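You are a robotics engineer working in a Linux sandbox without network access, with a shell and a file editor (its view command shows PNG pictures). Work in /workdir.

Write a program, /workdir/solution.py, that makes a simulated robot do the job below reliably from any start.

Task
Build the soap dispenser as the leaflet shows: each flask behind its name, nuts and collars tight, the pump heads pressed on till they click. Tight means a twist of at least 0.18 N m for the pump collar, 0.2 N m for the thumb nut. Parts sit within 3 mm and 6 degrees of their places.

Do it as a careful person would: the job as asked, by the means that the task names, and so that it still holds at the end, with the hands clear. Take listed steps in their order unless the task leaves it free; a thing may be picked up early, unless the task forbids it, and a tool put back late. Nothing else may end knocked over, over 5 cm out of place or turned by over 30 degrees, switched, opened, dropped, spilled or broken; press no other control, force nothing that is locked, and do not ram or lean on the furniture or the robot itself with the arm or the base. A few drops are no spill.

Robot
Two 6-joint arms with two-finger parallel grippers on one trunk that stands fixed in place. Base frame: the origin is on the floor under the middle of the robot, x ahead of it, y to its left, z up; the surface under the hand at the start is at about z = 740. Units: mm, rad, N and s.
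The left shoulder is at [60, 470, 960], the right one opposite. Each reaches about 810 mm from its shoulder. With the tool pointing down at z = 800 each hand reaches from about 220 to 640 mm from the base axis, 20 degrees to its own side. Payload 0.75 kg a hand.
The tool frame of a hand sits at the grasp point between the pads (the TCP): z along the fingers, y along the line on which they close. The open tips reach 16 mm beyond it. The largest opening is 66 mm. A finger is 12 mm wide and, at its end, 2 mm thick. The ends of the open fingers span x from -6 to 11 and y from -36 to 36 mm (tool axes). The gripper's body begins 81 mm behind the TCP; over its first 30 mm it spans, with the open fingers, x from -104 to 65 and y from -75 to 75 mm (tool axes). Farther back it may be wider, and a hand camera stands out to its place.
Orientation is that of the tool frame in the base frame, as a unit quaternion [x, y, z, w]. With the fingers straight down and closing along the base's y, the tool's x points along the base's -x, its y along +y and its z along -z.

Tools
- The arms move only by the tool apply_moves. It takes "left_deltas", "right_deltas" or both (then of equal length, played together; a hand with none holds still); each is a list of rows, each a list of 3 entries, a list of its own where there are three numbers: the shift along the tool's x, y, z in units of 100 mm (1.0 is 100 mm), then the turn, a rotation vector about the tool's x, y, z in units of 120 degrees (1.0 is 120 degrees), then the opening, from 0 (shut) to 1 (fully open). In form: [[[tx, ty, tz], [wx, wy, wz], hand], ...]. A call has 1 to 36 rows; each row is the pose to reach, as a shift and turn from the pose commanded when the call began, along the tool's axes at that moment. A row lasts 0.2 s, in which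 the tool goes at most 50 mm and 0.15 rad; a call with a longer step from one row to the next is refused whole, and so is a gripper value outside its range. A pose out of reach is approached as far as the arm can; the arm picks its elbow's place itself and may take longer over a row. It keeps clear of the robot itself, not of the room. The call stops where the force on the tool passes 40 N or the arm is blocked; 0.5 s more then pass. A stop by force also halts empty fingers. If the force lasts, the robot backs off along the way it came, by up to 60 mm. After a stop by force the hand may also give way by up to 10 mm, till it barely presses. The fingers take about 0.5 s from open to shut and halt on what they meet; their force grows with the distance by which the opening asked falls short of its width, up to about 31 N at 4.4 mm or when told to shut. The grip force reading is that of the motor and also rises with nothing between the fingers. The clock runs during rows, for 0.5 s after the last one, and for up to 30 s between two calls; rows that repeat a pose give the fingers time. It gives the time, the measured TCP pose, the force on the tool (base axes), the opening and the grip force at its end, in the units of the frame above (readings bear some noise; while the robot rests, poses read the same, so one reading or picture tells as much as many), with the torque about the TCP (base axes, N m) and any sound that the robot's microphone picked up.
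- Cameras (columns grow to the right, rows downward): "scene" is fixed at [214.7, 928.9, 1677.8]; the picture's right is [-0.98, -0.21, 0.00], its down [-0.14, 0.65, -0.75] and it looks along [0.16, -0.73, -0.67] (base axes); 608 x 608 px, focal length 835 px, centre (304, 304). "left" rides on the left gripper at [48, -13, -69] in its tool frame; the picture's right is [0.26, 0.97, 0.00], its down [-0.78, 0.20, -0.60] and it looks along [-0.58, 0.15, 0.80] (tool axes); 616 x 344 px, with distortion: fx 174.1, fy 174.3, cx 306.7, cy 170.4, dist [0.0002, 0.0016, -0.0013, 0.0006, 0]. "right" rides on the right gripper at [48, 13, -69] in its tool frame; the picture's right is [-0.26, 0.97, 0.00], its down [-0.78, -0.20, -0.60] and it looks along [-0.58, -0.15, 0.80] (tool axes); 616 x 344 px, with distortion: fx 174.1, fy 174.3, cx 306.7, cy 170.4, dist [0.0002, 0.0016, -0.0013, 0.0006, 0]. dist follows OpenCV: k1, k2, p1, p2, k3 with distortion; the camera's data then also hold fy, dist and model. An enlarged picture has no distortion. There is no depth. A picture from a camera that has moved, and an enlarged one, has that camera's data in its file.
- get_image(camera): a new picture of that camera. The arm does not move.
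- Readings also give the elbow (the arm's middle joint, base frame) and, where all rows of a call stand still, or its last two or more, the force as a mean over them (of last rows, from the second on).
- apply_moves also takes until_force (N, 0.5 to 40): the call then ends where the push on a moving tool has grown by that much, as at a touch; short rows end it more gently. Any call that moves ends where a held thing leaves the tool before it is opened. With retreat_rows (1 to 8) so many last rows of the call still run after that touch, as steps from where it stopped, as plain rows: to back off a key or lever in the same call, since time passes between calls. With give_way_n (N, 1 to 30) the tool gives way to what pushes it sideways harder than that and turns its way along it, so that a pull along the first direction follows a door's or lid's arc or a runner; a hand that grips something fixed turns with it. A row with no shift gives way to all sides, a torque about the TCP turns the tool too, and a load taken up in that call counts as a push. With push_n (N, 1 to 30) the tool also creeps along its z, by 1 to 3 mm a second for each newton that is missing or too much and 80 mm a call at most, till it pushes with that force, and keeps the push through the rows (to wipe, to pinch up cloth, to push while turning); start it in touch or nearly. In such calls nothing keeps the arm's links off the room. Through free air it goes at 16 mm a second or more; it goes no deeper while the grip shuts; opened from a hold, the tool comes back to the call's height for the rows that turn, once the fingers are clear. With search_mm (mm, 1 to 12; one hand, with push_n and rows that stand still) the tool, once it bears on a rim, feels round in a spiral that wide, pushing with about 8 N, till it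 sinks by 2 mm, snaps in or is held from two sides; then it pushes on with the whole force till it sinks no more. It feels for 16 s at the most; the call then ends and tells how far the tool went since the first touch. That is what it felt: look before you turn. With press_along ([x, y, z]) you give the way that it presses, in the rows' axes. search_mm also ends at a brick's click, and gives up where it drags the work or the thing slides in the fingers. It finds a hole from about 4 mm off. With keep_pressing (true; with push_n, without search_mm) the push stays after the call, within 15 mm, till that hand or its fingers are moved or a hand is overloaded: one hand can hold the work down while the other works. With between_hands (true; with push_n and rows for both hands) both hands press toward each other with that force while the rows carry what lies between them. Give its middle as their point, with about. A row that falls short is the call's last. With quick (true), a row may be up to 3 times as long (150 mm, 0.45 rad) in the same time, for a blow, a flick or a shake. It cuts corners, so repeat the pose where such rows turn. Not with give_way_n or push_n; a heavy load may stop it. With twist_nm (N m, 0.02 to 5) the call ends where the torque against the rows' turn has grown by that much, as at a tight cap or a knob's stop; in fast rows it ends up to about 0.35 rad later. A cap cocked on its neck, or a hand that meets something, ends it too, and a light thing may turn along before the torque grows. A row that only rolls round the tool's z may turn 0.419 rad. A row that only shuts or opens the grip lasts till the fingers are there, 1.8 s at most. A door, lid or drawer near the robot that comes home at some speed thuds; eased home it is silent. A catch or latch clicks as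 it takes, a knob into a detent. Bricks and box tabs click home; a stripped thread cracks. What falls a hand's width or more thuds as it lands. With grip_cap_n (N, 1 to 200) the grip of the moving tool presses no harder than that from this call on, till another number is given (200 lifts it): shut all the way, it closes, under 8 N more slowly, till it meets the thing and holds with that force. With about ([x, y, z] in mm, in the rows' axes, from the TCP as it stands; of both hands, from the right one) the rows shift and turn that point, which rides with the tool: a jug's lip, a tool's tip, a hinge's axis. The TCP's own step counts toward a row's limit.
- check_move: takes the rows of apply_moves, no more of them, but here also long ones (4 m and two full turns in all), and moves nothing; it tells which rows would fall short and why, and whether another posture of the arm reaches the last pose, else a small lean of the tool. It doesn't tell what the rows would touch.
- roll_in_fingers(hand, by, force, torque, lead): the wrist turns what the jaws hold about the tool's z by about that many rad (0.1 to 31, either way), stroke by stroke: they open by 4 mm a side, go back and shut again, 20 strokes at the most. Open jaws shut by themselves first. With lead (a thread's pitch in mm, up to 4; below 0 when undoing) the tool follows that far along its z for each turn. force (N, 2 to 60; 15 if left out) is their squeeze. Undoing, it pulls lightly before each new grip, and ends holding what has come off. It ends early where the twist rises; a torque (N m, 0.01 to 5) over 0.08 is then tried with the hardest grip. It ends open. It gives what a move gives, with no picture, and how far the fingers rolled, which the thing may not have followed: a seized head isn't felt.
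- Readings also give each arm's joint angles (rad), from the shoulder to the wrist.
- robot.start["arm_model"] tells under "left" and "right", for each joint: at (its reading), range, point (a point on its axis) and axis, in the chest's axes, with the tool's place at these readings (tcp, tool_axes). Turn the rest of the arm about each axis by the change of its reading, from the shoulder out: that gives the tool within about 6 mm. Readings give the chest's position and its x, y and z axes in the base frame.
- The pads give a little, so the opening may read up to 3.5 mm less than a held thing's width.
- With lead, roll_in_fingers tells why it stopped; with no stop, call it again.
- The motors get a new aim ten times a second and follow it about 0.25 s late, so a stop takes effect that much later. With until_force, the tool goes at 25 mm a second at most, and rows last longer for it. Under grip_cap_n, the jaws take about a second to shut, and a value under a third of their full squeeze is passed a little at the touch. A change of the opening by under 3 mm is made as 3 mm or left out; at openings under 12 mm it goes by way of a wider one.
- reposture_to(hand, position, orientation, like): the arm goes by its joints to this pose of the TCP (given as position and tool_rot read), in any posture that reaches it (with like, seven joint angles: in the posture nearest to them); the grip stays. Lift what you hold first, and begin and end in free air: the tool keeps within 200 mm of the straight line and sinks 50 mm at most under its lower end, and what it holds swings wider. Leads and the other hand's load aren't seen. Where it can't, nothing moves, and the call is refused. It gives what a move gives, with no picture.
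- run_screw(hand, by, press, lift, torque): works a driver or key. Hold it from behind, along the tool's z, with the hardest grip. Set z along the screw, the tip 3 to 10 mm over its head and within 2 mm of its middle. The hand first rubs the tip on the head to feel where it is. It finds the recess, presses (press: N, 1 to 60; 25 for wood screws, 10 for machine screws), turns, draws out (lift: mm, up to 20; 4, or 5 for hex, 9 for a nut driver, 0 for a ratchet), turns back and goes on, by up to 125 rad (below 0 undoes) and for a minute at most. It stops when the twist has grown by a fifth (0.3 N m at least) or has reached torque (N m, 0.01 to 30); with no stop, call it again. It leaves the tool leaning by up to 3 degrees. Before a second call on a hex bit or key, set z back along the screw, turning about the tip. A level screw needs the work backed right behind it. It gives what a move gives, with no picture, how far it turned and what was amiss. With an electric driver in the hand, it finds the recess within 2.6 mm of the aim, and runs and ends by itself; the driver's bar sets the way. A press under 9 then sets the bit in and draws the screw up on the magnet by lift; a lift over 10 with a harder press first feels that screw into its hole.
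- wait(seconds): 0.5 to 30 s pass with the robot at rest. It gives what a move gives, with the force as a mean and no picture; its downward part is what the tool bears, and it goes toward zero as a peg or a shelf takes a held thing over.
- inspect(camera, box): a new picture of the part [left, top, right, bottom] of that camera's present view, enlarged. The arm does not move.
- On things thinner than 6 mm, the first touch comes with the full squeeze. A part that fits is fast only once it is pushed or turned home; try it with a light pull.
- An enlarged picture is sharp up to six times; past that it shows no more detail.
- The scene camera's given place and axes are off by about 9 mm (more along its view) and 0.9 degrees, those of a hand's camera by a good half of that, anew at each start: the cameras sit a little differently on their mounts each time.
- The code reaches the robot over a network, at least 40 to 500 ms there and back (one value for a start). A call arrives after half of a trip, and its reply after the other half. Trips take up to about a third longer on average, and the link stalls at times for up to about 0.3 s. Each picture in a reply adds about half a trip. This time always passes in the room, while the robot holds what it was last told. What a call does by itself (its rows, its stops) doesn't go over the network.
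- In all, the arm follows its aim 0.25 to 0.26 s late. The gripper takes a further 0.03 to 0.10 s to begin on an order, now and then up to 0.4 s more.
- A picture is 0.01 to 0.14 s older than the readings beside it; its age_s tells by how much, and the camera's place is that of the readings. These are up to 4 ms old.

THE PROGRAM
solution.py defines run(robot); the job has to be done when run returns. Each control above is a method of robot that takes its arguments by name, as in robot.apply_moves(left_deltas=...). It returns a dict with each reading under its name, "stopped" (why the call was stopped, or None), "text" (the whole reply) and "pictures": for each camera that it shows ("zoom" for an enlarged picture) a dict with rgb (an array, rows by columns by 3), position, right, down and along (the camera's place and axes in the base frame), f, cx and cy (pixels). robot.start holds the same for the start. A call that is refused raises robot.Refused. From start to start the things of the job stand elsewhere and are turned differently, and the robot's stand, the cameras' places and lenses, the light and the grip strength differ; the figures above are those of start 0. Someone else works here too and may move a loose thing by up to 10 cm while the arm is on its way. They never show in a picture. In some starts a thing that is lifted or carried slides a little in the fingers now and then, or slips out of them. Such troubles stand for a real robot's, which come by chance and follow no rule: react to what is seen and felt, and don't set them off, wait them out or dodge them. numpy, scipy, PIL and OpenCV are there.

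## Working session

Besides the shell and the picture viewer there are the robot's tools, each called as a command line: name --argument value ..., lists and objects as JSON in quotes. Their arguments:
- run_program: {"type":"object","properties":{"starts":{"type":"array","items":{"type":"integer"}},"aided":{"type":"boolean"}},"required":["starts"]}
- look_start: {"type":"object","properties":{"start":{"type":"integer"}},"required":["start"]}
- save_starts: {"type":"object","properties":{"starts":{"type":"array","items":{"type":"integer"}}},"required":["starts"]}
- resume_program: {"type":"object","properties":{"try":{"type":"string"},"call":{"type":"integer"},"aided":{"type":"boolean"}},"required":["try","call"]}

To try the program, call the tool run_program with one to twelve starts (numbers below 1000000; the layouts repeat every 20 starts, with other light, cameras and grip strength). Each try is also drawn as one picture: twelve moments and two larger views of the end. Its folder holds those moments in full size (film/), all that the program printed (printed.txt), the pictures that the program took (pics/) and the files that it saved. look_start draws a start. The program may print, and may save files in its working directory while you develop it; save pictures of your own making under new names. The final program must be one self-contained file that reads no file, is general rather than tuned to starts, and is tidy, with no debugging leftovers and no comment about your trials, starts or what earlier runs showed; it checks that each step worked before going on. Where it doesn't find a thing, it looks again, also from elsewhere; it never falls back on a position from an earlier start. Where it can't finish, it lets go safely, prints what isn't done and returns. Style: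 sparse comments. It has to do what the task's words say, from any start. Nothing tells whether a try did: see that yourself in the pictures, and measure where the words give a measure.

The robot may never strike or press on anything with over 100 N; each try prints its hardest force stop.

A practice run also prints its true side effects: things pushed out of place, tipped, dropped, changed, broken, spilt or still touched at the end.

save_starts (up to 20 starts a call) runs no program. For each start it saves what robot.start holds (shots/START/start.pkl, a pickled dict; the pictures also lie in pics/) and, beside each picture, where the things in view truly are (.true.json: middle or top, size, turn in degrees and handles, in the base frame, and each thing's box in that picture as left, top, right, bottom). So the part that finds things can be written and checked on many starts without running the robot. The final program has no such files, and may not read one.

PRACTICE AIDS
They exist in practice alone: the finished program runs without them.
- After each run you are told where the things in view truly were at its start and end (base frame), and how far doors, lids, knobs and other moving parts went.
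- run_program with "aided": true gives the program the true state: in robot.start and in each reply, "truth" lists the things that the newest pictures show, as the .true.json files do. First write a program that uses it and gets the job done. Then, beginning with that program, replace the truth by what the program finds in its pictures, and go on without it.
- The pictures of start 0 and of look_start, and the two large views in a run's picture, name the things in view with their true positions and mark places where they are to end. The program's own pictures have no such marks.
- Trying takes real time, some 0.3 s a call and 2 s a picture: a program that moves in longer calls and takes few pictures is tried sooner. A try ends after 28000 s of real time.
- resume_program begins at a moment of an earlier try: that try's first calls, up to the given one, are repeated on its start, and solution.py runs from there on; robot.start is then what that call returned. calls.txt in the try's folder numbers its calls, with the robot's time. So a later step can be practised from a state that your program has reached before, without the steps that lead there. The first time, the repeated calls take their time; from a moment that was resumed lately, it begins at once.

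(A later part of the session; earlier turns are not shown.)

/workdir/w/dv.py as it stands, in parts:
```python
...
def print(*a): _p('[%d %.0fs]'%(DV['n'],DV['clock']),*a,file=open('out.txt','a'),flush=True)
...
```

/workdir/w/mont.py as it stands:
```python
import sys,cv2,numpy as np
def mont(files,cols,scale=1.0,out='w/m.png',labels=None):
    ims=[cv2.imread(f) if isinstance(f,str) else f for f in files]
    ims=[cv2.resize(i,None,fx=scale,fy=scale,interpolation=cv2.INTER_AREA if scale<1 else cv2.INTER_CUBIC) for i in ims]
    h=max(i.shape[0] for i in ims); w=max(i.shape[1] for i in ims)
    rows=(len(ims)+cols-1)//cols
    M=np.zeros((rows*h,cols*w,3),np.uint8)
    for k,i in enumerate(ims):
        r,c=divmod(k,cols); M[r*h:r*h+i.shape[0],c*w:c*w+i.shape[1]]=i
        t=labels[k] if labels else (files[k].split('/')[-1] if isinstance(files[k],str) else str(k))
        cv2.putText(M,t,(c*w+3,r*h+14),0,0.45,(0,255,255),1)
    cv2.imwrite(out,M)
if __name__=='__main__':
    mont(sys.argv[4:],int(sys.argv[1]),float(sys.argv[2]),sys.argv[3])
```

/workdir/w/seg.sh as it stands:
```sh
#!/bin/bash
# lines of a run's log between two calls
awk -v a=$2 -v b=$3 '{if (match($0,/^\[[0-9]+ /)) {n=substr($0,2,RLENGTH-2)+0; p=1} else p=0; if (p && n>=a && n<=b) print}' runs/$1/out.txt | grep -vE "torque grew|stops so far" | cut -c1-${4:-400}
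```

```bash
cd /workdir && for s in 52 53 54 55 56 57 58 59 60 61 62 63; do echo "$s: $(grep -E "match insert 0\.[0-6].* 755\.[0-9]$" runs/021_start$s/out.txt | cut -c1-110 | head -3)"; done; grep -E "match insert 0\.[0-6].* 755\.[0-9]$" -B4 runs/021_start58/out.txt | cut -c1-140 | head -12;  grep -E "match insert 0\.[0-6].* 755\.[0-9]$" -B4 runs/021_start63/out.txt | cut -c1-140 | head -12; w/seg.sh 021_start57 598 637 170
```

```text
52: 
53: 
54: 
55: 
56: [76 78s]   match insert 0.64/125 2.7 -5.0 2.4 -0.0 0.1 0.0 @ 35.6 -189.7 755.6
[120 119s]   match insert 0.68/143 0.8 -1.6 1.2 -0.0 0.0 0.0 @ 34.9 -189.5 755.6
57: 
58: [122 138s]   match insert 0.50/63 0.5 -0.6 0.2 0.0 0.0 -0.0 @ 34.7 -189.5 755.6
59: 
60: 
61: 
62: 
63: [76 97s]   match insert 0.29/35 -0.9 1.1 -0.5 0.0 -0.0 0.0 @ 35.0 -189.6 755.6
[118 135s] put body wash flask 0.0 0.0 764.0 ========
[118 135s] survey left (-20, 245, 790)
[121 138s]   sight left True B 0.80/235 -0.5 -0.1 -1.1 | -0.0 0.2 0.1 
[121 138s]   sight left True S 0.86/709 -0.5 0.4 0.2 | 0.0 0.0 0.1 | slid -0.3 0.8 0.0
[122 138s]   match insert 0.50/63 0.5 -0.6 0.2 0.0 0.0 -0.0 @ 34.7 -189.5 755.6
[72 92s] put shampoo flask 0.0 60.0 764.0 ========
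[72 92s] survey left (-20, 245, 790)
[75 97s]   sight left True B 0.84/281 -0.1 -0.5 -0.2 | -0.2 0.1 0.1 
[75 97s]   sight left True S 0.92/702 -0.2 0.6 0.2 | 0.0 0.0 -0.0 | slid 0.1 0.7 0.0
[76 97s]   match insert 0.29/35 -0.9 1.1 -0.5 0.0 -0.0 0.0 @ 35.0 -189.6 755.6
[598 843s]   sight right True B 0.93/532 0.9 0.7 -0.2 | -0.1 -0.2 -0.0 
[598 843s]   sight right True S 0.85/492 0.3 0.6 -0.1 | 0.0 -0.0 0.1 | slid 3.2 -1.1 -0.8
[598 843s]   match insert 0.91/169 0.1 0.2 -0.2 -0.0 -0.0 0.0 @ 33.9 -302.0 755.6
[601 845s]   sight right True B 0.93/422 -0.1 -0.1 -1.1 | -0.1 0.2 0.1 
[601 845s]   sight right True S 0.88/418 -0.0 0.0 -0.1 | -0.0 -0.0 0.0 | slid 3.3 -1.1 -0.8
[601 845s]   match insert 0.93/142 -0.1 0.6 0.1 0.0 0.1 0.0 @ 34.0 -301.8 755.4
[606 850s] reach_for -> None -1.6 0.3 -1.5
[607 851s] take -> None width 12.6
[608 852s]    TEXT stopped in row 4 (right hand): the held thing left the tool; the commanded pose is now the measured one
[608 852s] Trying again: the right arm was stopped: stopped in row 4 (right hand): the held thing left the tool; the commanded pose is now the measured one
[608 852s] back_off 
[611 856s] survey right (-20, -245, 790)
[614 859s]   sight right True B 0.89/560 -0.6 -1.0 0.3 | -0.0 0.1 -0.2 
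[614 859s]   sight right True S 0.81/875 -0.1 -0.4 -0.1 | 0.0 -0.0 0.0 | slid 3.1 -1.4 -0.8
[615 859s]   match collar 0.93/243 1.4 0.7 -0.3 0.0 -0.2 0.0 @ -51.3 -244.7 752.0
[616 859s]   match insert 0.36/92 -1.5 0.3 -1.4 0.0 -0.0 0.0 @ -89.0 -294.2 752.0
[617 859s]   match insert 0.35/88 1.3 -0.3 -1.1 0.0 0.0 -0.0 @ -91.4 -249.1 752.0
[618 859s]   match insert 0.35/98 1.3 2.1 -1.0 -0.0 0.1 0.0 @ -90.8 -207.1 752.0
[619 859s]   match insert 0.30/55 0.6 1.9 0.1 -0.0 0.0 0.0 @ -143.0 -293.4 752.0
[619 859s] reach_for insert right cost 3.0 direct True tilt 60 az -21 at 35.3 -192.2 755.6
[622 865s]   sight right True B 0.85/609 -0.1 1.6 -0.4 | 0.1 -0.1 0.1 
[622 865s]   sight right False S 0.00/0 0.0 0.0 0.0 | 0.0 0.0 -0.0 | slid 3.0 -1.5 -0.8
[622 865s]   match insert 0.98/184 0.1 -0.1 -0.1 -0.0 -0.0 0.0 @ 35.3 -192.2 755.6
[625 867s]   sight right True B 0.91/898 -0.3 -0.5 -0.5 | -0.1 0.2 -0.0 
[625 867s]   sight right False S 0.00/0 0.0 0.0 0.0 | -0.0 0.0 0.0 | slid 3.0 -1.5 -0.8
[625 867s]   match insert 0.96/208 0.2 -0.1 0.1 -0.0 -0.0 -0.0 @ 35.4 -192.4 755.5
[629 871s] reach_for -> None -0.8 -1.7 -1.2
[630 872s] take -> None width 10.4
[631 873s]    TEXT stopped in row 3 (right hand): the held thing left the tool; the commanded pose is now the measured one
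[631 873s] Trying again: the right arm was stopped: stopped in row 3 (right hand): the held thing left the tool; the commanded pose is now the measured one
[631 873s] back_off 
[634 876s] survey right (-20, -245, 790)
[637 879s]   sight right True B 0.88/485 -0.9 -0.2 0.5 | 0.1 0.2 -0.2 
[637 879s]   sight right True S 0.74/818 -1.3 1.0 -0.2 | -0.0 -0.0 -0.4 | slid 3.4 -1.3 -1.2
```

```bash
cd /workdir && grep -E "feel tray|sits -> [A-Za-z]* tray|match tray" runs/021_start52/out.txt | cut -c1-420; echo; w/seg.sh 021_start52 1100 1170 150 | grep -v "sight right [A-Za-z]* B"
```

```text
[32 37s]   match tray 0.95/355 -0.4 -0.5 -2.7 0.1 -0.1 0.8 @ -164.2 239.9 752.0
[38 45s]   match tray 0.98/198 -2.2 -2.1 -0.7 0.1 0.1 -0.1 @ -164.6 239.4 752.0
[41 48s]   match tray 0.92/221 1.7 -1.2 -0.1 0.1 -0.0 0.4 @ -167.0 237.2 751.3
[49 57s]   match tray 0.82/112 0.9 -0.1 0.3 0.0 -3.3 0.1 @ -55.9 0.5 802.2
[52 59s]   match tray 0.81/117 5.1 -0.1 -0.7 0.0 1.0 0.2 @ -59.1 -0.0 787.4
[68 74s]   feel tray True |-0.9 2.7 11.0 f1|1.5 1.1 7.7 f2|1.8 1.2 7.2 f4|2.0 1.4 6.6 f6|2.9 1.6 1.9 f6|3.2 1.7 1.4 f8|3.5 2.0 -0.0 f9|4.0 1.5 -1.0 f10|4.2 1.5 -1.4 f12|4.6 1.4 -1.9 f15|4.6 1.3 -1.9 f16|4.8 0.2 -3.0 f17|4.9 0.1 -3.1 f13|4.9 -0.2 -2.8 f9|1.5 -0.1 -2.9 f9|1.4 -0.1 -2.8 f6 rot 0.5 2.8 1.8
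[73 79s]   match tray 0.82/166 3.5 1.7 0.7 -0.0 0.0 0.2 @ -59.0 0.0 764.0
[73 79s]   match tray 0.90/141 0.3 -0.6 -1.4 0.0 -2.0 -1.4 @ -52.7 2.7 763.4
[76 83s]   match tray 0.90/325 2.3 0.1 2.3 0.1 -0.3 1.2 @ -59.0 0.0 764.0
[76 83s] sits -> True tray -2.2 -0.1 0.0 0.0 0.0 1.2

[1105 1605s]   feel head True |0.3 -0.4 20.2 f2|-0.0 -1.2 16.1 f3|0.2 -1.0 12.3 f2|0.7 -0.0 11.9 f2|1.1 0.1 10.6 f4|1.0 0.2 9.1 f2|1.0 -0.3 6.1 f2|0.6
[1107 1607s]    TEXT heard: snap
[1108 1608s] press -> True 2.1 1.2 897.3 0.9 -1.5 -0.2 F -1.7 -3.2 2.4 T [0.02, 0.12, -0.01]
[1113 1612s]   sight right True SL 0.84/240 -0.4 0.4 0.0 | 0.0 -0.1 0.1 | slid -0.2 0.5 -0.7
[1113 1612s]   match head 0.84/237 0.2 0.6 -0.6 0.0 -0.1 10.4 @ 0.7 0.6 898.2
[1113 1612s]   match head 0.88/245 -1.4 -0.4 0.3 -0.9 1.0 10.6 @ 2.6 1.7 897.1
[1113 1612s] sits -> True head 0.1 0.6 0.0 0.0 0.0 10.4
[1113 1612s] reach_for head right cost 0.5 direct True tilt 37 az 10 at 0.8 1.2 898.2
[1116 1614s]   sight right True S 0.96/66 -0.4 -0.0 -0.4 | -0.1 0.0 0.2 | slid -0.9 0.5 -0.5
[1116 1614s]   match head 0.93/263 -0.1 0.1 0.1 0.0 0.0 -2.3 @ 0.8 1.2 898.2
[1119 1616s]   sight right True S 0.89/197 0.0 0.1 -0.1 | -0.0 0.0 -0.0 | slid -0.9 0.6 -0.5
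[1119 1616s]   match head 0.83/241 0.2 -0.1 -0.5 0.0 -0.0 -0.2 @ 0.7 1.3 898.3
[1123 1621s] reach_for -> None -0.4 -1.1 0.5
[1131 1627s]   sight right True S 0.87/155 0.2 0.0 0.3 | 0.1 -0.0 -0.1 | slid -0.8 0.7 -0.5
[1131 1627s]   match head 0.82/233 -0.5 0.1 -0.3 0.1 -0.0 8.1 @ 0.7 0.6 898.2
[1131 1627s]   match head 0.87/245 -0.4 -0.3 -0.2 0.5 -0.4 0.5 @ 0.9 1.2 897.8
[1131 1627s] sits -> True head -0.6 0.1 0.0 0.0 0.0 8.1
[1131 1627s] reach_for head right cost 0.5 direct True tilt 30 az 38 at 0.1 0.7 898.2
[1134 1630s]   sight right True S 0.77/253 0.1 -0.4 -0.3 | -0.0 -0.0 -0.1 | slid -0.7 0.5 -0.6
[1134 1630s]   match head 0.87/238 0.3 -0.2 -0.4 -0.0 -0.0 -1.9 @ 0.1 0.7 898.2
[1137 1633s]   sight right True S 0.78/317 0.4 -0.9 -0.3 | -0.0 0.1 -0.2 | slid -0.5 0.1 -0.7
[1137 1633s]   match head 0.85/240 0.0 -0.2 0.2 -0.0 -0.1 0.5 @ 0.4 0.5 897.8
[1142 1638s] reach_for -> None -0.3 0.8 -0.8
[1151 1645s]   sight right True S 0.82/249 -0.3 0.2 -0.1 | -0.0 0.0 -0.0 | slid -0.7 0.4 -0.8
[1151 1645s]   match head 0.91/253 -0.5 -0.3 -0.3 -0.0 -0.1 6.5 @ 0.7 0.6 898.2
[1151 1645s] sits -> True head -0.6 -0.3 0.0 0.0 0.0 6.5
[1151 1645s] reach_for head right cost 0.5 direct True tilt 30 az 37 at 0.1 0.3 898.2
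[1154 1647s]   sight right True S 0.76/299 0.1 -0.2 0.0 | -0.0 -0.1 0.0 | slid -0.5 0.2 -0.8
[1154 1647s]   match head 0.90/244 -0.0 0.2 -0.4 0.0 -0.1 -0.2 @ 0.1 0.3 898.2
[1157 1650s]   sight right True S 0.77/307 1.1 -0.8 -0.4 | -0.0 -0.0 -0.2 | slid -0.2 -0.1 -0.9
[1157 1650s]   match head 0.84/239 -0.2 -0.1 0.4 -0.0 -0.1 0.3 @ 0.1 0.5 897.8
[1161 1654s] reach_for -> None 1.4 -1.0 0.9
[1169 1660s]   sight right True S 0.80/282 -0.7 0.5 -0.0 | 0.0 0.0 0.1 | slid -0.6 0.4 -0.8
[1169 1660s]   match head 0.92/252 -0.4 -0.5 -0.2 -0.0 -0.1 5.5 @ 0.7 0.6 898.2
[1169 1660s] sits -> True head -0.4 -0.4 0.0 0.0 0.0 5.5
[1169 1660s] STEP FAILED press_heads a spout does not point over the tray
[1169 1660s] back_off 
```

View /workdir/runs/021_start52/film.png

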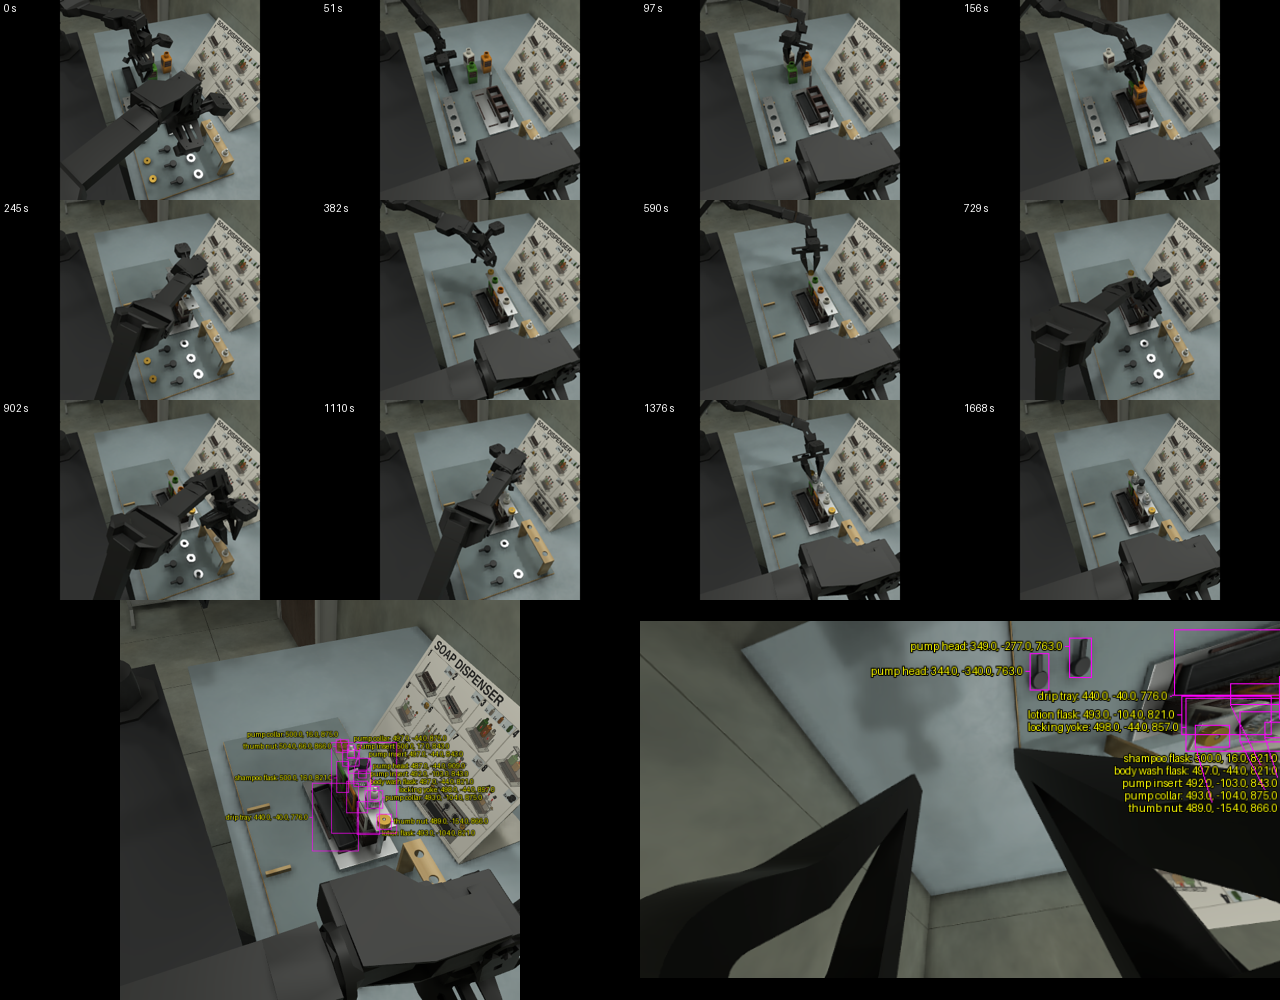

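```bash
cd /workdir && python3 - <<'EOF'
import glob,re
for f in sorted(glob.glob('runs/018_*/out.txt')+glob.glob('runs/021_*/out.txt')):
    L=open(f).read().split('\n');o=[];h=[]
    for i,l in enumerate(L):
        if 'sits ->' in l and 'tray' in l:
            ms=[m for m in L[i-8:i] if 'match tray' in m and '764.0' in m]
            o.append(' / '.join(m.split('match tray ')[1].split(' @')[0] for m in ms))
        if 'put head' in l: h.append('|')
        if 'sits ->' in l and 'head' in l: h.append(l.split()[-1])
    print(f[14:16],' || '.join(o),'  H',' '.join(h))
EOF
w/seg.sh 021_start52 1070 1100 150 | grep -v "sight right [A-Za-z]* B"; ls runs/021_start52/o10[6-9]*head* runs/021_start52/o111*head*
```

```text
40 0.93/224 -0.2 -0.0 -1.1 0.1 -0.1 0.2   H | 0.2 | 0.6 0.7 | -0.6
41 0.90/215 -0.7 0.2 -0.6 0.2 0.0 -0.1   H | 0.7 | -0.6 -3.1 0.1 | -1.2 1.0
42 0.81/196 -0.3 -0.1 -0.5 0.2 0.0 -0.1 / 0.98/292 -0.6 -0.1 -0.7 -0.2 0.5 -0.1   H | 2.9 0.4 | -0.9 -0.1 | 1.3
43 0.86/205 -0.5 0.2 -0.7 0.0 -0.0 -0.2   H | -0.1 -2.7 3.2 | -0.6 0.4 | 0.3 lost
44 0.89/217 -0.1 -0.1 -1.1 0.1 -0.1 0.3   H | -0.4 0.7 | -1.3 0.6 | 2.2
45  || 0.82/186 0.2 -0.1 -0.5 0.0 -0.0 -0.7   H 
46 0.93/146 0.7 -1.0 -1.5 -0.1 0.1 -0.3   H | lost -2.4 lost -0.4 1.0 1.4 -2.7 -0.9 |
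47 0.90/209 -1.0 0.3 -0.3 0.0 0.1 -0.3   H | -4.5 0.2 | 0.4 1.2 | -1.2 -0.6
48 0.85/201 -0.8 -0.5 -0.5 0.1 0.0 -0.2   H 
49 0.89/135 -0.3 -0.3 -1.8 -0.1 0.1 -0.2   H | 1.0 | 4.4 2.3 | -1.1
50 0.84/203 0.2 -0.1 -1.0 0.2 -0.1 -0.2   H | 1.8 | 0.0 0.3 | 2.2
51 0.81/197 -0.7 0.0 -0.6 0.1 0.0 -0.0   H | -0.3 | -2.9 1.0 | -3.1 -0.8
52 0.82/166 3.5 1.7 0.7 -0.0 0.0 0.2 / 0.90/325 2.3 0.1 2.3 0.1 -0.3 1.2   H | 10.4 8.1 6.5 5.5
53 0.84/205 -0.6 -0.4 -0.9 -0.1 0.1 -0.2   H | -0.8 | -1.4 1.6 | 1.0
54 0.84/186 0.1 -2.0 -1.3 -0.1 0.0 -0.4 / 0.90/336 1.1 0.1 -1.4 -0.2 0.6 -0.3   H | -0.5 | 1.6 0.7 | 0.2 0.4
55 0.81/197 -0.6 0.1 -0.6 0.0 0.1 -0.3   H | 0.5 | 3.9 0.3 | 0.6
56 0.83/111 1.4 -0.5 -1.5 -0.1 0.1 0.1 / 1.00/368 0.1 0.1 -0.0 -0.2 0.9 -0.2   H 
57 0.85/170 0.2 0.4 0.6 0.2 -0.1 0.1   H 
58 0.87/203 0.9 -0.1 -0.9 0.1 -0.1 0.7   H 
59 0.90/225 -1.2 0.6 2.3 -0.1 -0.0 -0.1   H | 0.9 | 0.1 -3.3 1.9 | -0.1 1.0
60 0.89/136 -1.6 -0.3 -1.2 0.1 -0.0 0.3   H | 0.6 | 0.7 | 2.6 0.2
61 0.87/201 -0.6 -0.6 -0.9 -0.2 0.1 -0.1   H | 0.6 | 4.1 1.1 | 1.2 0.2
62 0.73/172 0.9 1.2 -0.6 -0.1 -0.0 0.3 / 0.97/247 1.9 -1.1 -1.6 0.1 -0.1 0.5   H | 0.3 -0.6 | -0.9 0.4 | -0.2
63 0.92/226 -1.1 0.9 2.6 0.1 0.0 -0.1   H 
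[1070 1570s] screw -> True collar
[1072 1570s]   sight right True SL 0.72/780 -0.0 -0.3 0.3 | -0.0 -0.2 -0.0 | slid 1.4 -0.1 -0.9
[1072 1570s]   match collar 0.87/187 -0.9 -0.5 0.0 0.0 0.0 -0.0 @ -0.1 -58.8 866.9
[1072 1570s] sits -> True collar -0.9 -0.5 0.0 0.0 0.0 -0.0
[1072 1570s] CHECKPOINT screw_collars 1072
[1072 1570s] put head -0.2 -0.1 898.2 ========
[1072 1570s] survey right (-130, -240, 760)
[1075 1576s]   sight right False S 0.60/179 0.0 0.0 0.0 | -0.0 0.0 -0.0 | slid 0.9 -0.2 -1.1
[1075 1576s] reach_for head right cost 1.5 direct True tilt 30 az -2 at -123.0 -178.6 752.0
[1078 1579s]   sight right True S 0.77/318 -1.0 0.3 -0.4 | -0.1 0.0 -0.3 | slid 0.9 -0.4 -1.3
[1078 1579s]   match head 0.85/233 0.8 -1.6 -0.2 -0.1 -0.0 -0.7 @ -123.7 -178.3 752.0
[1081 1581s]   sight right True S 0.75/149 0.7 -0.3 0.1 | 0.0 -0.0 -0.0 | slid 1.0 -0.6 -1.3
[1081 1581s]   match head 0.89/260 -0.3 1.2 -0.3 -0.0 -0.1 -0.2 @ -122.6 -180.2 751.8
[1085 1586s] reach_for -> None 0.9 -0.7 1.1
[1086 1587s] take -> None width 23.8
[1089 1591s]   sight right True S 0.84/154 -0.9 1.1 -0.3 | -0.0 0.0 0.4 | slid 0.6 0.0 -0.9
[1089 1591s]   match head 0.86/216 -0.7 -0.1 0.5 0.5 -0.4 -0.3 @ -2.7 -0.0 942.1
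[1092 1593s]   sight right True S 0.86/207 -0.3 0.1 -0.3 | -0.0 -0.0 0.1 | slid 0.2 0.1 -0.8
[1092 1593s]   match head 0.66/165 -0.1 0.0 0.2 0.2 -0.3 0.4 @ -1.6 3.4 929.7
[1092 1593s]   match head 0.66/166 -0.1 0.0 0.2 0.2 -0.3 0.4 @ -1.6 3.4 929.7
[1093 1593s]   match insert 0.92/49 0.7 -0.1 0.1 0.0 0.1 -0.0 @ -0.1 0.8 777.9
[1093 1593s]   match collar 0.90/181 0.8 0.5 -0.6 -0.0 -0.2 0.0 @ -0.2 -0.1 866.9
[1093 1593s]   centre 0.9 0.7
[1093 1593s]   pose err -2.0 2.9 31.4 0.9 -0.9 -0.0 az 0
runs/021_start52/o1078_0_head.jpg
runs/021_start52/o1081_1_head.jpg
runs/021_start52/o1089_2_head.jpg
runs/021_start52/o1092_3_head.jpg
runs/021_start52/o1092_4_head.jpg
runs/021_start52/o1113_7_head.jpg
runs/021_start52/o1113_8_head.jpg
runs/021_start52/o1116_9_head.jpg
runs/021_start52/o1119_0_head.jpg
```

```bash
cd /workdir && cd runs/021_start52 && python3 ../../w/mont.py 3 0.7 /tmp/m.png o1081_1_head.jpg o1089_2_head.jpg o1092_3_head.jpg o1113_7_head.jpg o0049*tray* o0052*tray* $(ls o0073*tray* | head -1) o0076*tray* $(ls ../021_start63/o007[0-2]*tray* | tail -1); grep -E "feel head" out.txt | cut -c1-400
```

```text
[1105 1605s]   feel head True |0.3 -0.4 20.2 f2|-0.0 -1.2 16.1 f3|0.2 -1.0 12.3 f2|0.7 -0.0 11.9 f2|1.1 0.1 10.6 f4|1.0 0.2 9.1 f2|1.0 -0.3 6.1 f2|0.6 -1.0 3.5 f3|0.9 -0.9 2.3 f3|1.0 -0.6 0.4 f2|1.7 0.3 0.3 f6|2.1 0.8 0.0 f7 rot 0.9 -1.5 -0.5
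```

View /tmp/m.png

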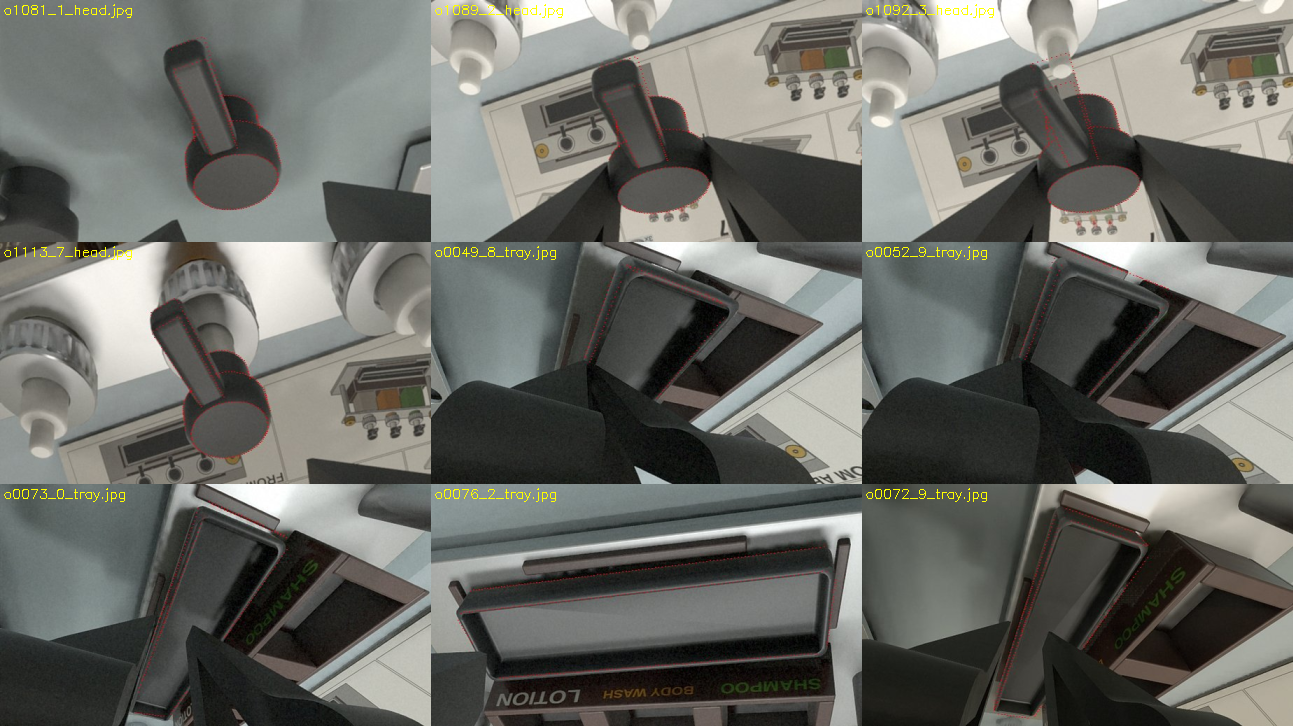

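```bash
cd /workdir && cd runs/021_start52 && python3 ../../w/mont.py 2 1.15 /tmp/m.png o0049*tray* o0052*tray* o0076*tray* $(ls ../021_start62/o00[67]*tray* | tail -1); cd ..; for s in 52 53 54 55 56 57 58 59 60 61 62 63; do grep -E "match tray .* (7[89]|8[0-9])[0-9]\.[0-9]$" 021_start$s/out.txt | sed 's/.*match tray//; s/@.*//' | tr '\n' '|'; echo; grep "feel tray" 021_start$s/out.txt | sed 's/.*feel tray//' | cut -c1-330; done
```

```text
 0.82/112 0.9 -0.1 0.3 0.0 -3.3 0.1 | 0.81/117 5.1 -0.1 -0.7 0.0 1.0 0.2 |
 True |-0.9 2.7 11.0 f1|1.5 1.1 7.7 f2|1.8 1.2 7.2 f4|2.0 1.4 6.6 f6|2.9 1.6 1.9 f6|3.2 1.7 1.4 f8|3.5 2.0 -0.0 f9|4.0 1.5 -1.0 f10|4.2 1.5 -1.4 f12|4.6 1.4 -1.9 f15|4.6 1.3 -1.9 f16|4.8 0.2 -3.0 f17|4.9 0.1 -3.1 f13|4.9 -0.2 -2.8 f9|1.5 -0.1 -2.9 f9|1.4 -0.1 -2.8 f6 rot 0.5 2.8 1.8
 0.82/110 0.8 -0.4 1.1 -0.0 3.3 -0.1 | 0.87/117 -0.0 0.0 0.3 -0.0 0.1 -0.1 |
 True |-1.9 1.0 11.6 f2|-0.1 -0.3 7.7 f0|0.8 -1.0 5.1 f2|0.8 -1.0 3.4 f3|2.3 -1.6 3.3 f3|3.3 -2.4 3.1 f4|4.4 -3.4 2.2 f6|4.4 -3.3 1.2 f6|4.1 -3.0 0.9 f6|3.8 -3.0 1.0 f7|-0.9 0.3 -1.3 f5|-1.2 0.2 -1.7 f4|-1.2 0.5 -1.9 f2|-1.3 0.5 -1.8 f2|-1.3 0.5 -1.8 f2 rot 1.9 2.5 0.0
 0.88/122 2.7 -0.2 -1.0 -0.1 0.9 -0.1 | 0.92/127 0.8 0.3 -3.2 0.0 1.4 -0.0 |
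 True |2.1 1.1 16.9 f2|2.1 1.1 9.8 f2|-0.2 0.3 6.3 f2|-0.8 0.4 2.5 f2|-0.4 -0.4 1.8 f6|-0.3 -0.6 1.8 f9|-0.1 -0.7 1.7 f12|-0.0 -0.7 1.6 f13|-0.0 -0.6 1.7 f12|-0.0 -0.7 1.8 f11|-0.1 -0.5 1.9 f8|-0.1 -0.5 1.9 f7 rot 0.0 1.1 -0.1
 0.69/92 0.8 0.5 0.8 0.0 3.0 -0.0 | 0.68/91 0.9 0.5 0.9 0.0 3.2 -0.0 | 0.78/103 -0.1 -0.6 0.5 -0.0 0.1 -0.2 |
 True |-2.9 1.0 10.6 f2|-0.8 -0.2 6.8 f1|0.4 -1.1 4.2 f0|2.2 -1.5 2.7 f3|3.1 -2.1 2.3 f2|4.5 -3.1 2.6 f2|3.9 -3.3 0.2 f5|3.8 -3.0 -0.1 f5|4.0 -3.0 -0.1 f7|0.4 -0.4 -0.6 f5|-0.7 0.5 -1.9 f4|-1.1 0.5 -1.9 f4|-1.4 0.7 -1.8 f3|-1.3 0.8 -1.8 f1 rot 1.8 1.9 0.1
 0.89/117 1.2 0.1 0.3 0.0 3.1 -0.0 | 0.85/112 -0.0 0.1 0.3 0.0 0.1 -0.0 |
 True |-1.3 -0.3 12.9 f2|-1.8 0.7 6.7 f2|0.8 -0.8 4.5 f1|0.7 -0.9 2.6 f1|0.7 -1.1 1.7 f3|0.9 -1.3 1.7 f7|0.9 -1.6 1.3 f8|1.1 -3.5 0.5 f8|1.2 -3.5 0.5 f6|0.2 -1.3 0.4 f4|-0.6 0.3 -0.9 f4|-0.6 0.2 -0.7 f3 rot 1.8 1.2 -0.1
 0.76/105 1.7 -0.5 -1.9 -0.0 0.9 -0.1 | 0.79/103 0.9 -0.2 -0.6 -0.0 1.8 -0.1 | 0.90/117 -0.8 0.4 2.7 0.1 0.5 0.1 | 0.89/117 0.3 0.1 0.4 0.0 0.7 -0.0 |
 False |-1.2 3.1 9.7 f2|1.5 0.1 8.0 f2|1.8 -1.3 6.1 f1|2.2 -1.7 5.8 f2|3.7 -3.2 5.8 f3|3.7 -3.9 3.5 f5|3.7 -3.7 3.0 f6|3.4 -3.3 2.9 f6|3.3 -3.3 2.6 f7|w0.4 -1.3 2.6 f7|0.3 -1.3 2.6 f8|w-0.5 -1.1 1.6 f8|-0.6 -1.0 1.6 f7|w0.4 -0.2 0.1 f8|0.4 -0.2 0.1 f8 rot 0.6 -1.0 0.3
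 True |-0.8 0.7 10.6 f2|-1.3 0.7 6.0 f0|0.3 -1.0 3.4 f1|0.2 -0.8 2.3 f2|0.8 -1.5 0.5 f2|0.8 -1.5 -1.5 f2|0.9 -1.7 -1.8 f3|0.9 -1.7 -2.4 f8|1.0 -1.8 -2.4 f9|1.1 -1.9 -2.5 f11|1.3 -2.2 -2.8 f11|1.2 -2.3 -2.8 f8|1.2 -2.2 -2.8 f7|1.1 -0.2 -2.5 f5|1.0 -0.3 -2.4 f3 rot -1.6 -1.9 -0.1
 0.80/117 0.5 0.2 1.4 0.0 2.6 -0.0 | 0.83/124 -0.0 0.0 -0.8 0.0 0.1 -0.1 |
 True |1.0 -1.6 13.4 f2|1.6 -1.7 9.9 f2|1.5 -1.4 7.4 f2|1.6 -0.5 5.8 f2|1.7 -0.4 4.4 f4|2.5 -0.6 4.1 f4|2.8 -0.9 3.7 f6|2.8 -1.1 2.9 f8|3.0 -1.3 2.6 f9|3.0 -1.7 1.3 f10|2.7 -2.2 0.5 f12|2.9 -2.3 0.5 f16|3.1 -2.5 0.5 f16|3.2 -2.5 0.5 f13|-0.5 0.0 -1.2 f12|-0.5 0.2 -1.2 f11|-0.5 0.3 -1.1 f10|-0.6 0.3 -1.2 f8 rot 2.5 3.3 0.5
 0.87/116 -0.3 0.3 -0.0 -0.0 -0.2 -0.0 | 0.88/117 -0.0 0.1 -0.4 -0.1 -0.1 -0.1 |
 True |0.3 -0.6 12.1 f2|1.2 -0.8 9.2 f2|1.4 -1.3 8.1 f2|1.4 -0.9 5.4 f2|1.7 -1.0 4.1 f1|1.3 -1.0 2.5 f1|1.9 -1.5 1.7 f2|1.7 -1.8 -0.1 f4|1.7 -1.8 -0.1 f6|1.9 -2.1 -0.5 f9|1.9 -2.2 -0.2 f10|1.6 -2.0 -0.2 f8|-0.3 -0.4 -0.2 f6|-0.3 -0.1 -0.2 f6|-0.4 -0.2 -0.2 f5 rot -2.0 -2.5 0.1
 0.79/110 -0.1 0.3 0.2 -0.0 -0.2 -0.0 | 0.86/123 1.2 0.3 3.1 -0.0 4.1 -0.1 |
 True |1.1 -0.7 11.6 f2|0.7 -0.4 7.6 f2|1.1 -0.7 5.9 f2|1.3 -0.8 4.2 f2|1.3 -0.6 1.7 f2|1.2 -0.0 -2.0 f4|1.0 -0.2 -3.9 f4|1.2 -0.7 -4.0 f4|1.2 -0.9 -4.2 f5|-0.3 0.5 -4.1 f3|-0.6 0.9 -4.0 f2|-0.3 1.0 -3.8 f2 rot 2.9 -1.5 0.2
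 0.77/106 1.4 0.1 1.2 0.1 3.1 0.0 | 0.80/108 -1.0 -0.3 0.1 -0.0 -2.5 -0.1 |
 True |0.7 -1.7 13.9 f2|0.7 -1.3 8.3 f1|0.9 -1.4 6.0 f2|1.4 -1.2 4.2 f2|1.8 -0.4 2.5 f4|2.3 -0.9 2.2 f4|2.9 -1.5 1.6 f6|3.0 -2.0 1.0 f9|3.3 -2.2 -0.1 f9|3.0 -2.7 -1.5 f10|3.1 -2.8 -1.8 f11|3.2 -2.9 -1.7 f11|2.2 -1.6 -2.3 f10|0.8 -0.8 -2.3 f9|-1.2 -1.2 -3.4 f7|-1.3 -1.1 -3.3 f6|-1.2 -1.1 -3.3 f5 rot 5.2 3.2 -0.1
 0.76/98 1.2 -0.4 1.3 -0.0 3.1 -0.2 | 0.81/104 -0.0 -0.0 0.3 -0.0 0.2 -0.1 |
 True |1.6 -0.9 15.3 f2|1.2 -0.8 10.2 f3|1.3 -0.7 7.4 f2|1.7 -1.0 4.9 f4|1.9 -1.1 3.0 f2|2.2 -1.4 2.5 f5|2.0 -1.7 1.4 f6|2.5 -2.0 1.3 f6|2.6 -2.3 0.2 f8|2.6 -2.5 -0.9 f9|2.7 -2.6 -0.9 f11|2.8 -2.7 -1.0 f12|1.9 -1.5 -0.9 f10|-0.3 -0.1 -1.3 f9|-0.6 0.3 -1.5 f8|-0.7 0.5 -1.4 f7|-0.7 0.4 -1.3 f6 rot 2.9 3.1 0.2
 0.83/113 1.3 0.4 1.9 0.1 3.4 -0.0 | 0.83/114 0.0 0.2 0.8 0.0 0.4 -0.0 |
 True |1.1 -1.3 14.8 f2|1.6 -1.6 10.3 f3|1.6 -1.7 8.1 f2|1.6 -1.7 5.3 f2|0.1 -0.5 2.6 f3|-0.1 0.4 -0.6 f4|0.3 0.3 -0.9 f8|0.5 -0.2 -2.2 f8|1.5 -1.3 -3.7 f8|2.1 -1.7 -3.7 f10|2.0 -1.9 -3.7 f8|0.7 -0.4 -3.5 f7|0.2 0.1 -3.2 f8|0.1 0.1 -3.1 f5 rot 1.2 2.1 -0.1
```

View /tmp/m.png

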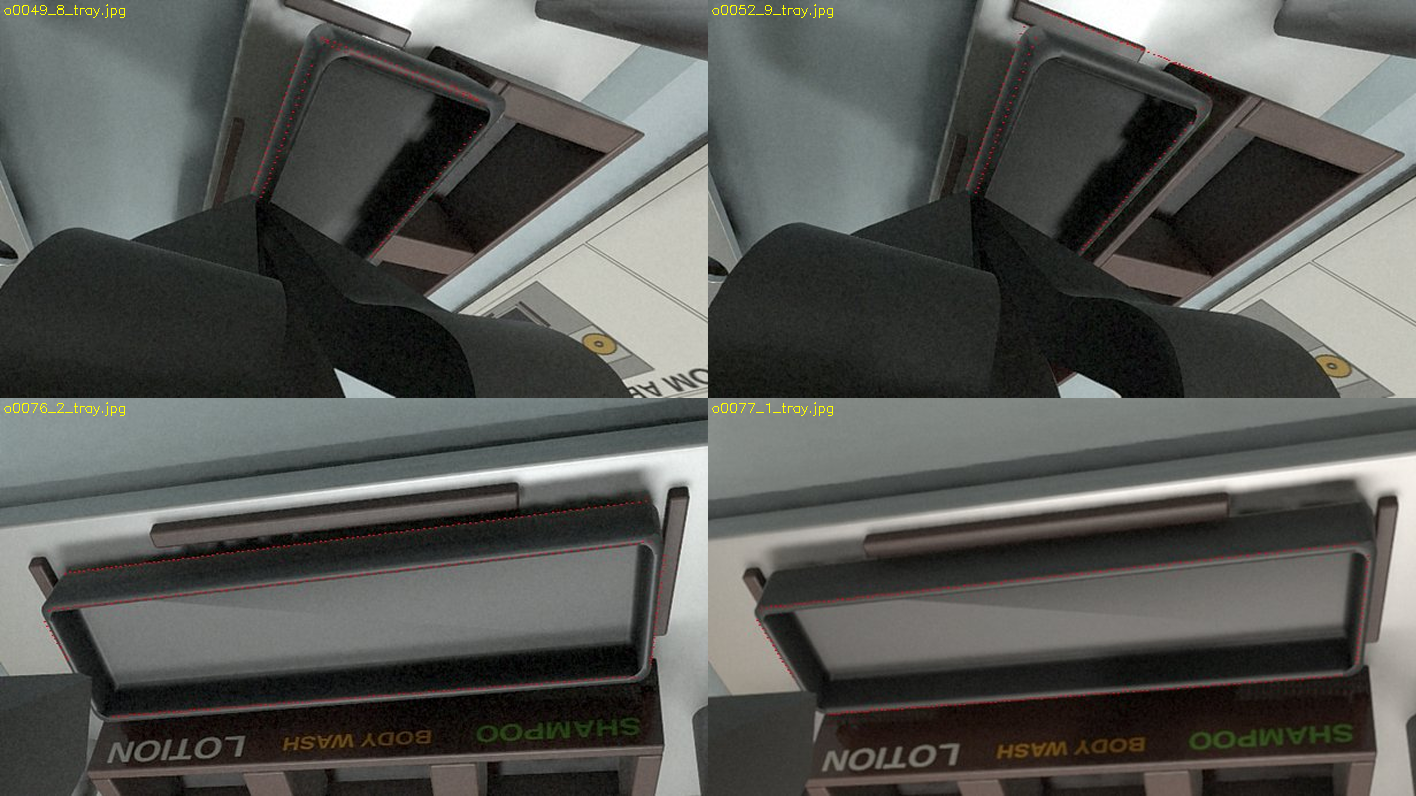

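```bash
cd /workdir && F='sight [a-z]* [A-Za-z]* B'; w/seg.sh 021_start54 1180 1215 170 | grep -v "$F" | tail -17; echo; w/seg.sh 021_start59 690 740 210 | grep -v "$F" | head -24; echo;  w/seg.sh 021_start59 1075 1150 150 | grep -v "$F" | cut -c1-140 | tail -42
```

```text
[1185 1873s]   pose err 1.0 2.9 30.8 0.3 0.5 -0.2 az 44
[1192 1881s]   feel head True |1.7 -2.1 19.1 f3|1.5 -2.8 9.2 f2|0.7 -1.2 4.2 f3|0.9 0.1 1.9 f3|1.4 0.2 0.7 f5|1.5 0.6 0.7 f5|1.4 2.9 0.6 f5 rot 0.2 1.0 -0.6
[1197 1885s]   sight right True SL 0.80/355 1.6 -0.5 0.2 | 0.0 -0.0 -0.2 | slid 2.6 -1.0 -0.4
[1197 1885s]   match head 0.87/224 4.3 2.7 -0.4 -0.1 0.1 0.2 @ -190.0 130.0 752.0
[1200 1888s]   sight right True S 0.72/263 -0.7 0.4 -0.2 | 0.0 0.0 0.1 | slid 2.1 -0.2 -0.3
[1200 1888s]   match head 0.54/158 3.1 1.8 3.4 0.1 -0.0 1.2 @ -190.0 130.0 752.0
[1200 1888s]   match head 0.83/244 3.5 -0.4 -0.6 -0.8 1.4 2.0 @ -187.2 133.7 753.2
[1200 1888s] sits -> False head -6.7 2.1 0.6 0.1 -0.2 1.6
[1200 1888s] reach_for head left cost 0.6 direct True tilt 30 az -163 at -183.7 133.3 752.6
[1204 1900s]   sight left False SL 0.65/80 0.0 0.0 0.0 | -0.0 0.0 0.0 | slid 2.0 -0.2 -0.3
[1204 1900s]   match head 0.89/249 -1.9 0.1 -0.1 0.0 -0.0 -2.4 @ -183.8 133.2 752.6
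[1207 1904s]   sight left False SL 0.38/3 0.0 0.0 0.0 | 0.0 0.0 -0.0 | slid 2.0 -0.2 -0.3
[1207 1904s]   match head 0.89/253 0.6 -0.3 0.2 -0.0 -0.0 1.5 @ -185.7 133.4 752.5
[1211 1909s] reach_for -> None -0.8 0.5 -0.5
[1212 1910s] take -> None width 23.6
[1215 1916s]   sight left True SL 0.80/325 -2.4 0.4 0.2 | 0.0 0.0 0.4 | slid 0.2 0.1 0.0
[1215 1916s]   match head 0.94/234 0.1 0.1 0.5 -0.4 -0.2 -1.6 @ -3.6 59.9 939.3

[690 933s]   sight right True S 0.83/220 -0.1 -0.1 -0.0 | -0.0 0.0 -0.0 | slid 1.0 1.0 0.7
[690 933s]   match insert 0.89/137 0.1 0.1 -0.2 -0.0 0.0 -0.0 @ 39.7 -299.0 755.6
[693 935s]   sight right True S 0.91/545 -0.4 0.6 -0.1 | -0.0 0.1 -0.2 | slid 1.2 1.5 0.6
[693 935s]   match insert 0.93/149 0.1 0.4 -0.0 -0.0 -0.0 0.0 @ 39.2 -298.4 755.4
[697 939s] reach_for -> None -1.5 1.3 -0.7
[698 940s] take -> None width 12.7
[699 941s]    TEXT stopped in row 4 (right hand): the force on the tool passed its limit at 40 N (the readings are from after the stop); the commanded pose is now the me
[699 941s] Trying again: the right arm was stopped: stopped in row 4 (right hand): the force on the tool passed its limit at 40 N (the readings are from after the stop); the commanded pose is now the measured o
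[699 941s] back_off 
[704 947s]   sight right False S 1.00/2 0.0 0.0 0.0 | -0.0 0.0 -0.0 | slid 1.2 1.5 0.6
[704 947s]   match insert 0.88/220 1.6 0.2 1.6 -0.0 -5.1 0.0 @ -0.3 -59.3 917.0
[707 949s]   sight right True S 0.82/192 0.4 -0.1 0.1 | -0.0 -0.0 0.1 | slid 1.3 1.5 0.7
[707 949s]   match insert 0.92/232 -0.1 -0.1 0.4 0.1 -0.2 -0.1 @ -66.9 -58.3 908.5
[710 953s]   sight right True S 0.81/96 -0.1 0.8 1.2 | 0.2 -0.0 -0.0 | slid 1.4 1.7 0.7
[710 953s]   match insert 0.91/229 0.0 0.0 -0.0 -0.1 0.1 0.1 @ 3.7 -60.0 892.2
[710 953s]   pose err 3.1 1.1 114.3 -0.2 -0.5 -0.4 az 60
[738 976s]   feel insert True |2.9 0.4 93.0 f1|1.3 -1.0 73.1 f0|2.6 -0.5 66.6 f1|0.7 -1.8 49.9 f-1|1.6 -1.8 48.0 f-0|0.0 0.0 43.1 f-1|-0.2 0.4 41.0 f0|-1.4 -0.3 37.4 f-0|-1.1 -0.2 37.5 f-1|-1.1 -0.1 37.6 f0|-0.

[1076 1366s] survey right (-60, -280, 770)
[1080 1373s]   sight right True SL 0.84/125 0.0 0.6 -0.1 | -0.0 0.0 0.0 | slid 0.1 0.9 0.2
[1080 1373s] reach_for collar right cost 3.4 direct False tilt 30 az -50 at -50.5 -305.2 752.0
[1083 1380s]   sight right False S 0.00/0 0.0 0.0 0.0 | -0.0 0.0 -0.0 | slid 0.1 0.9 0.2
[1083 1380s]   match collar 0.95/264 1.4 -0.8 0.3 -0.1 -0.0 -0.0 @ -50.5 -305.2 752.0
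[1086 1382s]   sight right False SL 0.00/0 0.0 0.0 0.0 | -0.0 0.0 0.0 | slid 0.0 0.9 0.2
[1086 1382s]   match collar 0.91/253 0.4 0.0 0.3 -0.0 -0.0 -0.0 @ -49.1 -306.0 752.3
[1090 1385s] reach_for -> None 0.3 -0.6 1.2
[1091 1386s] take -> None width 31.1
[1094 1391s]   sight right True SL 0.85/418 0.1 -0.7 -0.8 | -0.1 0.0 -0.0 | slid 0.4 0.3 0.1
[1094 1391s]   match collar 0.90/219 0.2 -0.1 -0.5 0.6 -0.1 -0.3 @ -133.7 -40.6 797.1
[1097 1393s]   sight right True S 0.85/392 0.7 -0.4 -0.5 | -0.1 0.0 0.1 | slid 1.1 0.3 0.1
[1097 1393s]   match collar 0.92/223 0.0 0.0 -0.1 0.0 0.1 -0.0 @ -134.1 -38.3 785.8
[1097 1393s]   pose err 0.6 -6.1 33.9 -1.1 0.4 -0.1 az 50
[1102 1397s]   feel collar True |3.1 -1.6 20.5 f3|2.8 -3.1 11.0 f2|0.9 -4.9 0.9 f3|1.8 -2.2 1.1 f3|2.5 -0.9 1.0 f6 rot -0.6 1.1 -0.6
[1107 1401s]   sight right True SL 0.78/443 0.6 -0.3 -0.5 | -0.1 0.0 0.0 | slid 1.9 0.2 0.0
[1107 1401s]   match collar 0.96/268 5.7 -0.7 0.6 -0.1 0.1 0.0 @ -140.0 -40.0 752.0
[1110 1404s]   sight right True S 0.76/481 -0.0 -0.1 -0.2 | -0.0 0.0 0.0 | slid 2.0 0.2 0.0
[1110 1404s]   match collar 0.94/266 6.1 -0.1 0.3 0.0 0.0 -0.0 @ -140.0 -40.0 752.0
[1110 1404s] sits -> False collar -1.2 -6.0 0.3 0.0 -0.0 -0.0
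[1110 1404s] reach_for collar left cost 0.7 direct True tilt 30 az 40 at -133.9 -40.1 752.3
[1114 1413s]   sight left True SL 0.78/427 0.1 -0.6 -0.5 | -0.1 0.1 0.3 | slid 2.1 0.3 0.3
[1114 1413s]   match collar 0.94/266 -0.1 0.6 -0.4 0.1 -0.0 -0.0 @ -133.6 -40.6 752.3
[1117 1415s]   sight left True S 0.82/403 0.1 0.1 -0.4 | -0.1 0.1 -0.0 | slid 2.5 0.3 0.2
[1117 1415s]   match collar 0.96/270 -0.5 -0.5 0.5 -0.0 -0.0 0.0 @ -133.5 -39.8 752.0
[1121 1419s] reach_for -> None 0.2 2.9 -1.2
[1122 1421s] take -> None width 31.5
[1125 1426s]   sight left True S 0.85/483 -1.0 -1.5 -0.7 | 0.0 0.0 -0.2 | slid 1.7 -0.1 -0.0
[1125 1426s]   match collar 0.95/242 0.1 -0.1 -0.4 -0.1 0.1 0.1 @ 1.0 59.2 923.7
[1128 1428s]   sight left True S 0.85/510 -0.3 0.2 0.0 | 0.0 0.0 -0.0 | slid 1.4 -0.0 -0.0
[1128 1428s]   match collar 0.94/240 0.0 -0.0 -0.1 0.0 0.0 -0.0 @ 0.3 59.4 908.8
[1129 1428s]   match insert 0.92/108 -0.4 0.0 0.2 -0.0 -0.0 0.0 @ 1.3 58.4 777.9
[1129 1428s]   match shampoo flask 0.77/27 0.5 -0.7 0.2 0.0 0.0 0.9 @ 0.7 59.0 764.0
[1129 1428s]   centre 0.1 -0.4
[1129 1428s]   pose err -0.5 0.9 35.9 -0.1 -0.7 0.0 az -50
[1141 1438s]   feel collar True |0.3 1.0 23.9 f2|1.0 0.4 19.1 f3|1.0 1.0 15.7 f3|1.1 1.0 12.6 f2|1.1 1.7 9.8 f2|0.4 2.0 7.2 f3|-0.3 0.9 6.0 
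[1146 1442s]   sight left True SL 0.76/507 -0.3 -0.0 1.2 | 0.1 0.0 0.1 | slid 1.4 -0.3 0.1
[1146 1442s]   match collar 0.90/207 0.1 0.0 0.1 0.0 0.1 0.0 @ 0.8 58.6 872.9
[1146 1442s] sits -> True collar 0.1 0.0 0.0 0.0 0.0 0.0
[1146 1442s] reach_for collar left cost 3.6 direct True tilt 20 az 20 at 0.9 58.7 872.9
[1149 1446s]   sight left True S 0.90/405 -0.8 0.3 -0.1 | 0.1 0.1 -0.0 | slid 1.3 0.0 0.1
[1149 1446s]   match collar 0.98/211 0.4 0.5 0.2 0.1 -0.1 0.0 @ 0.9 58.7 872.9
```

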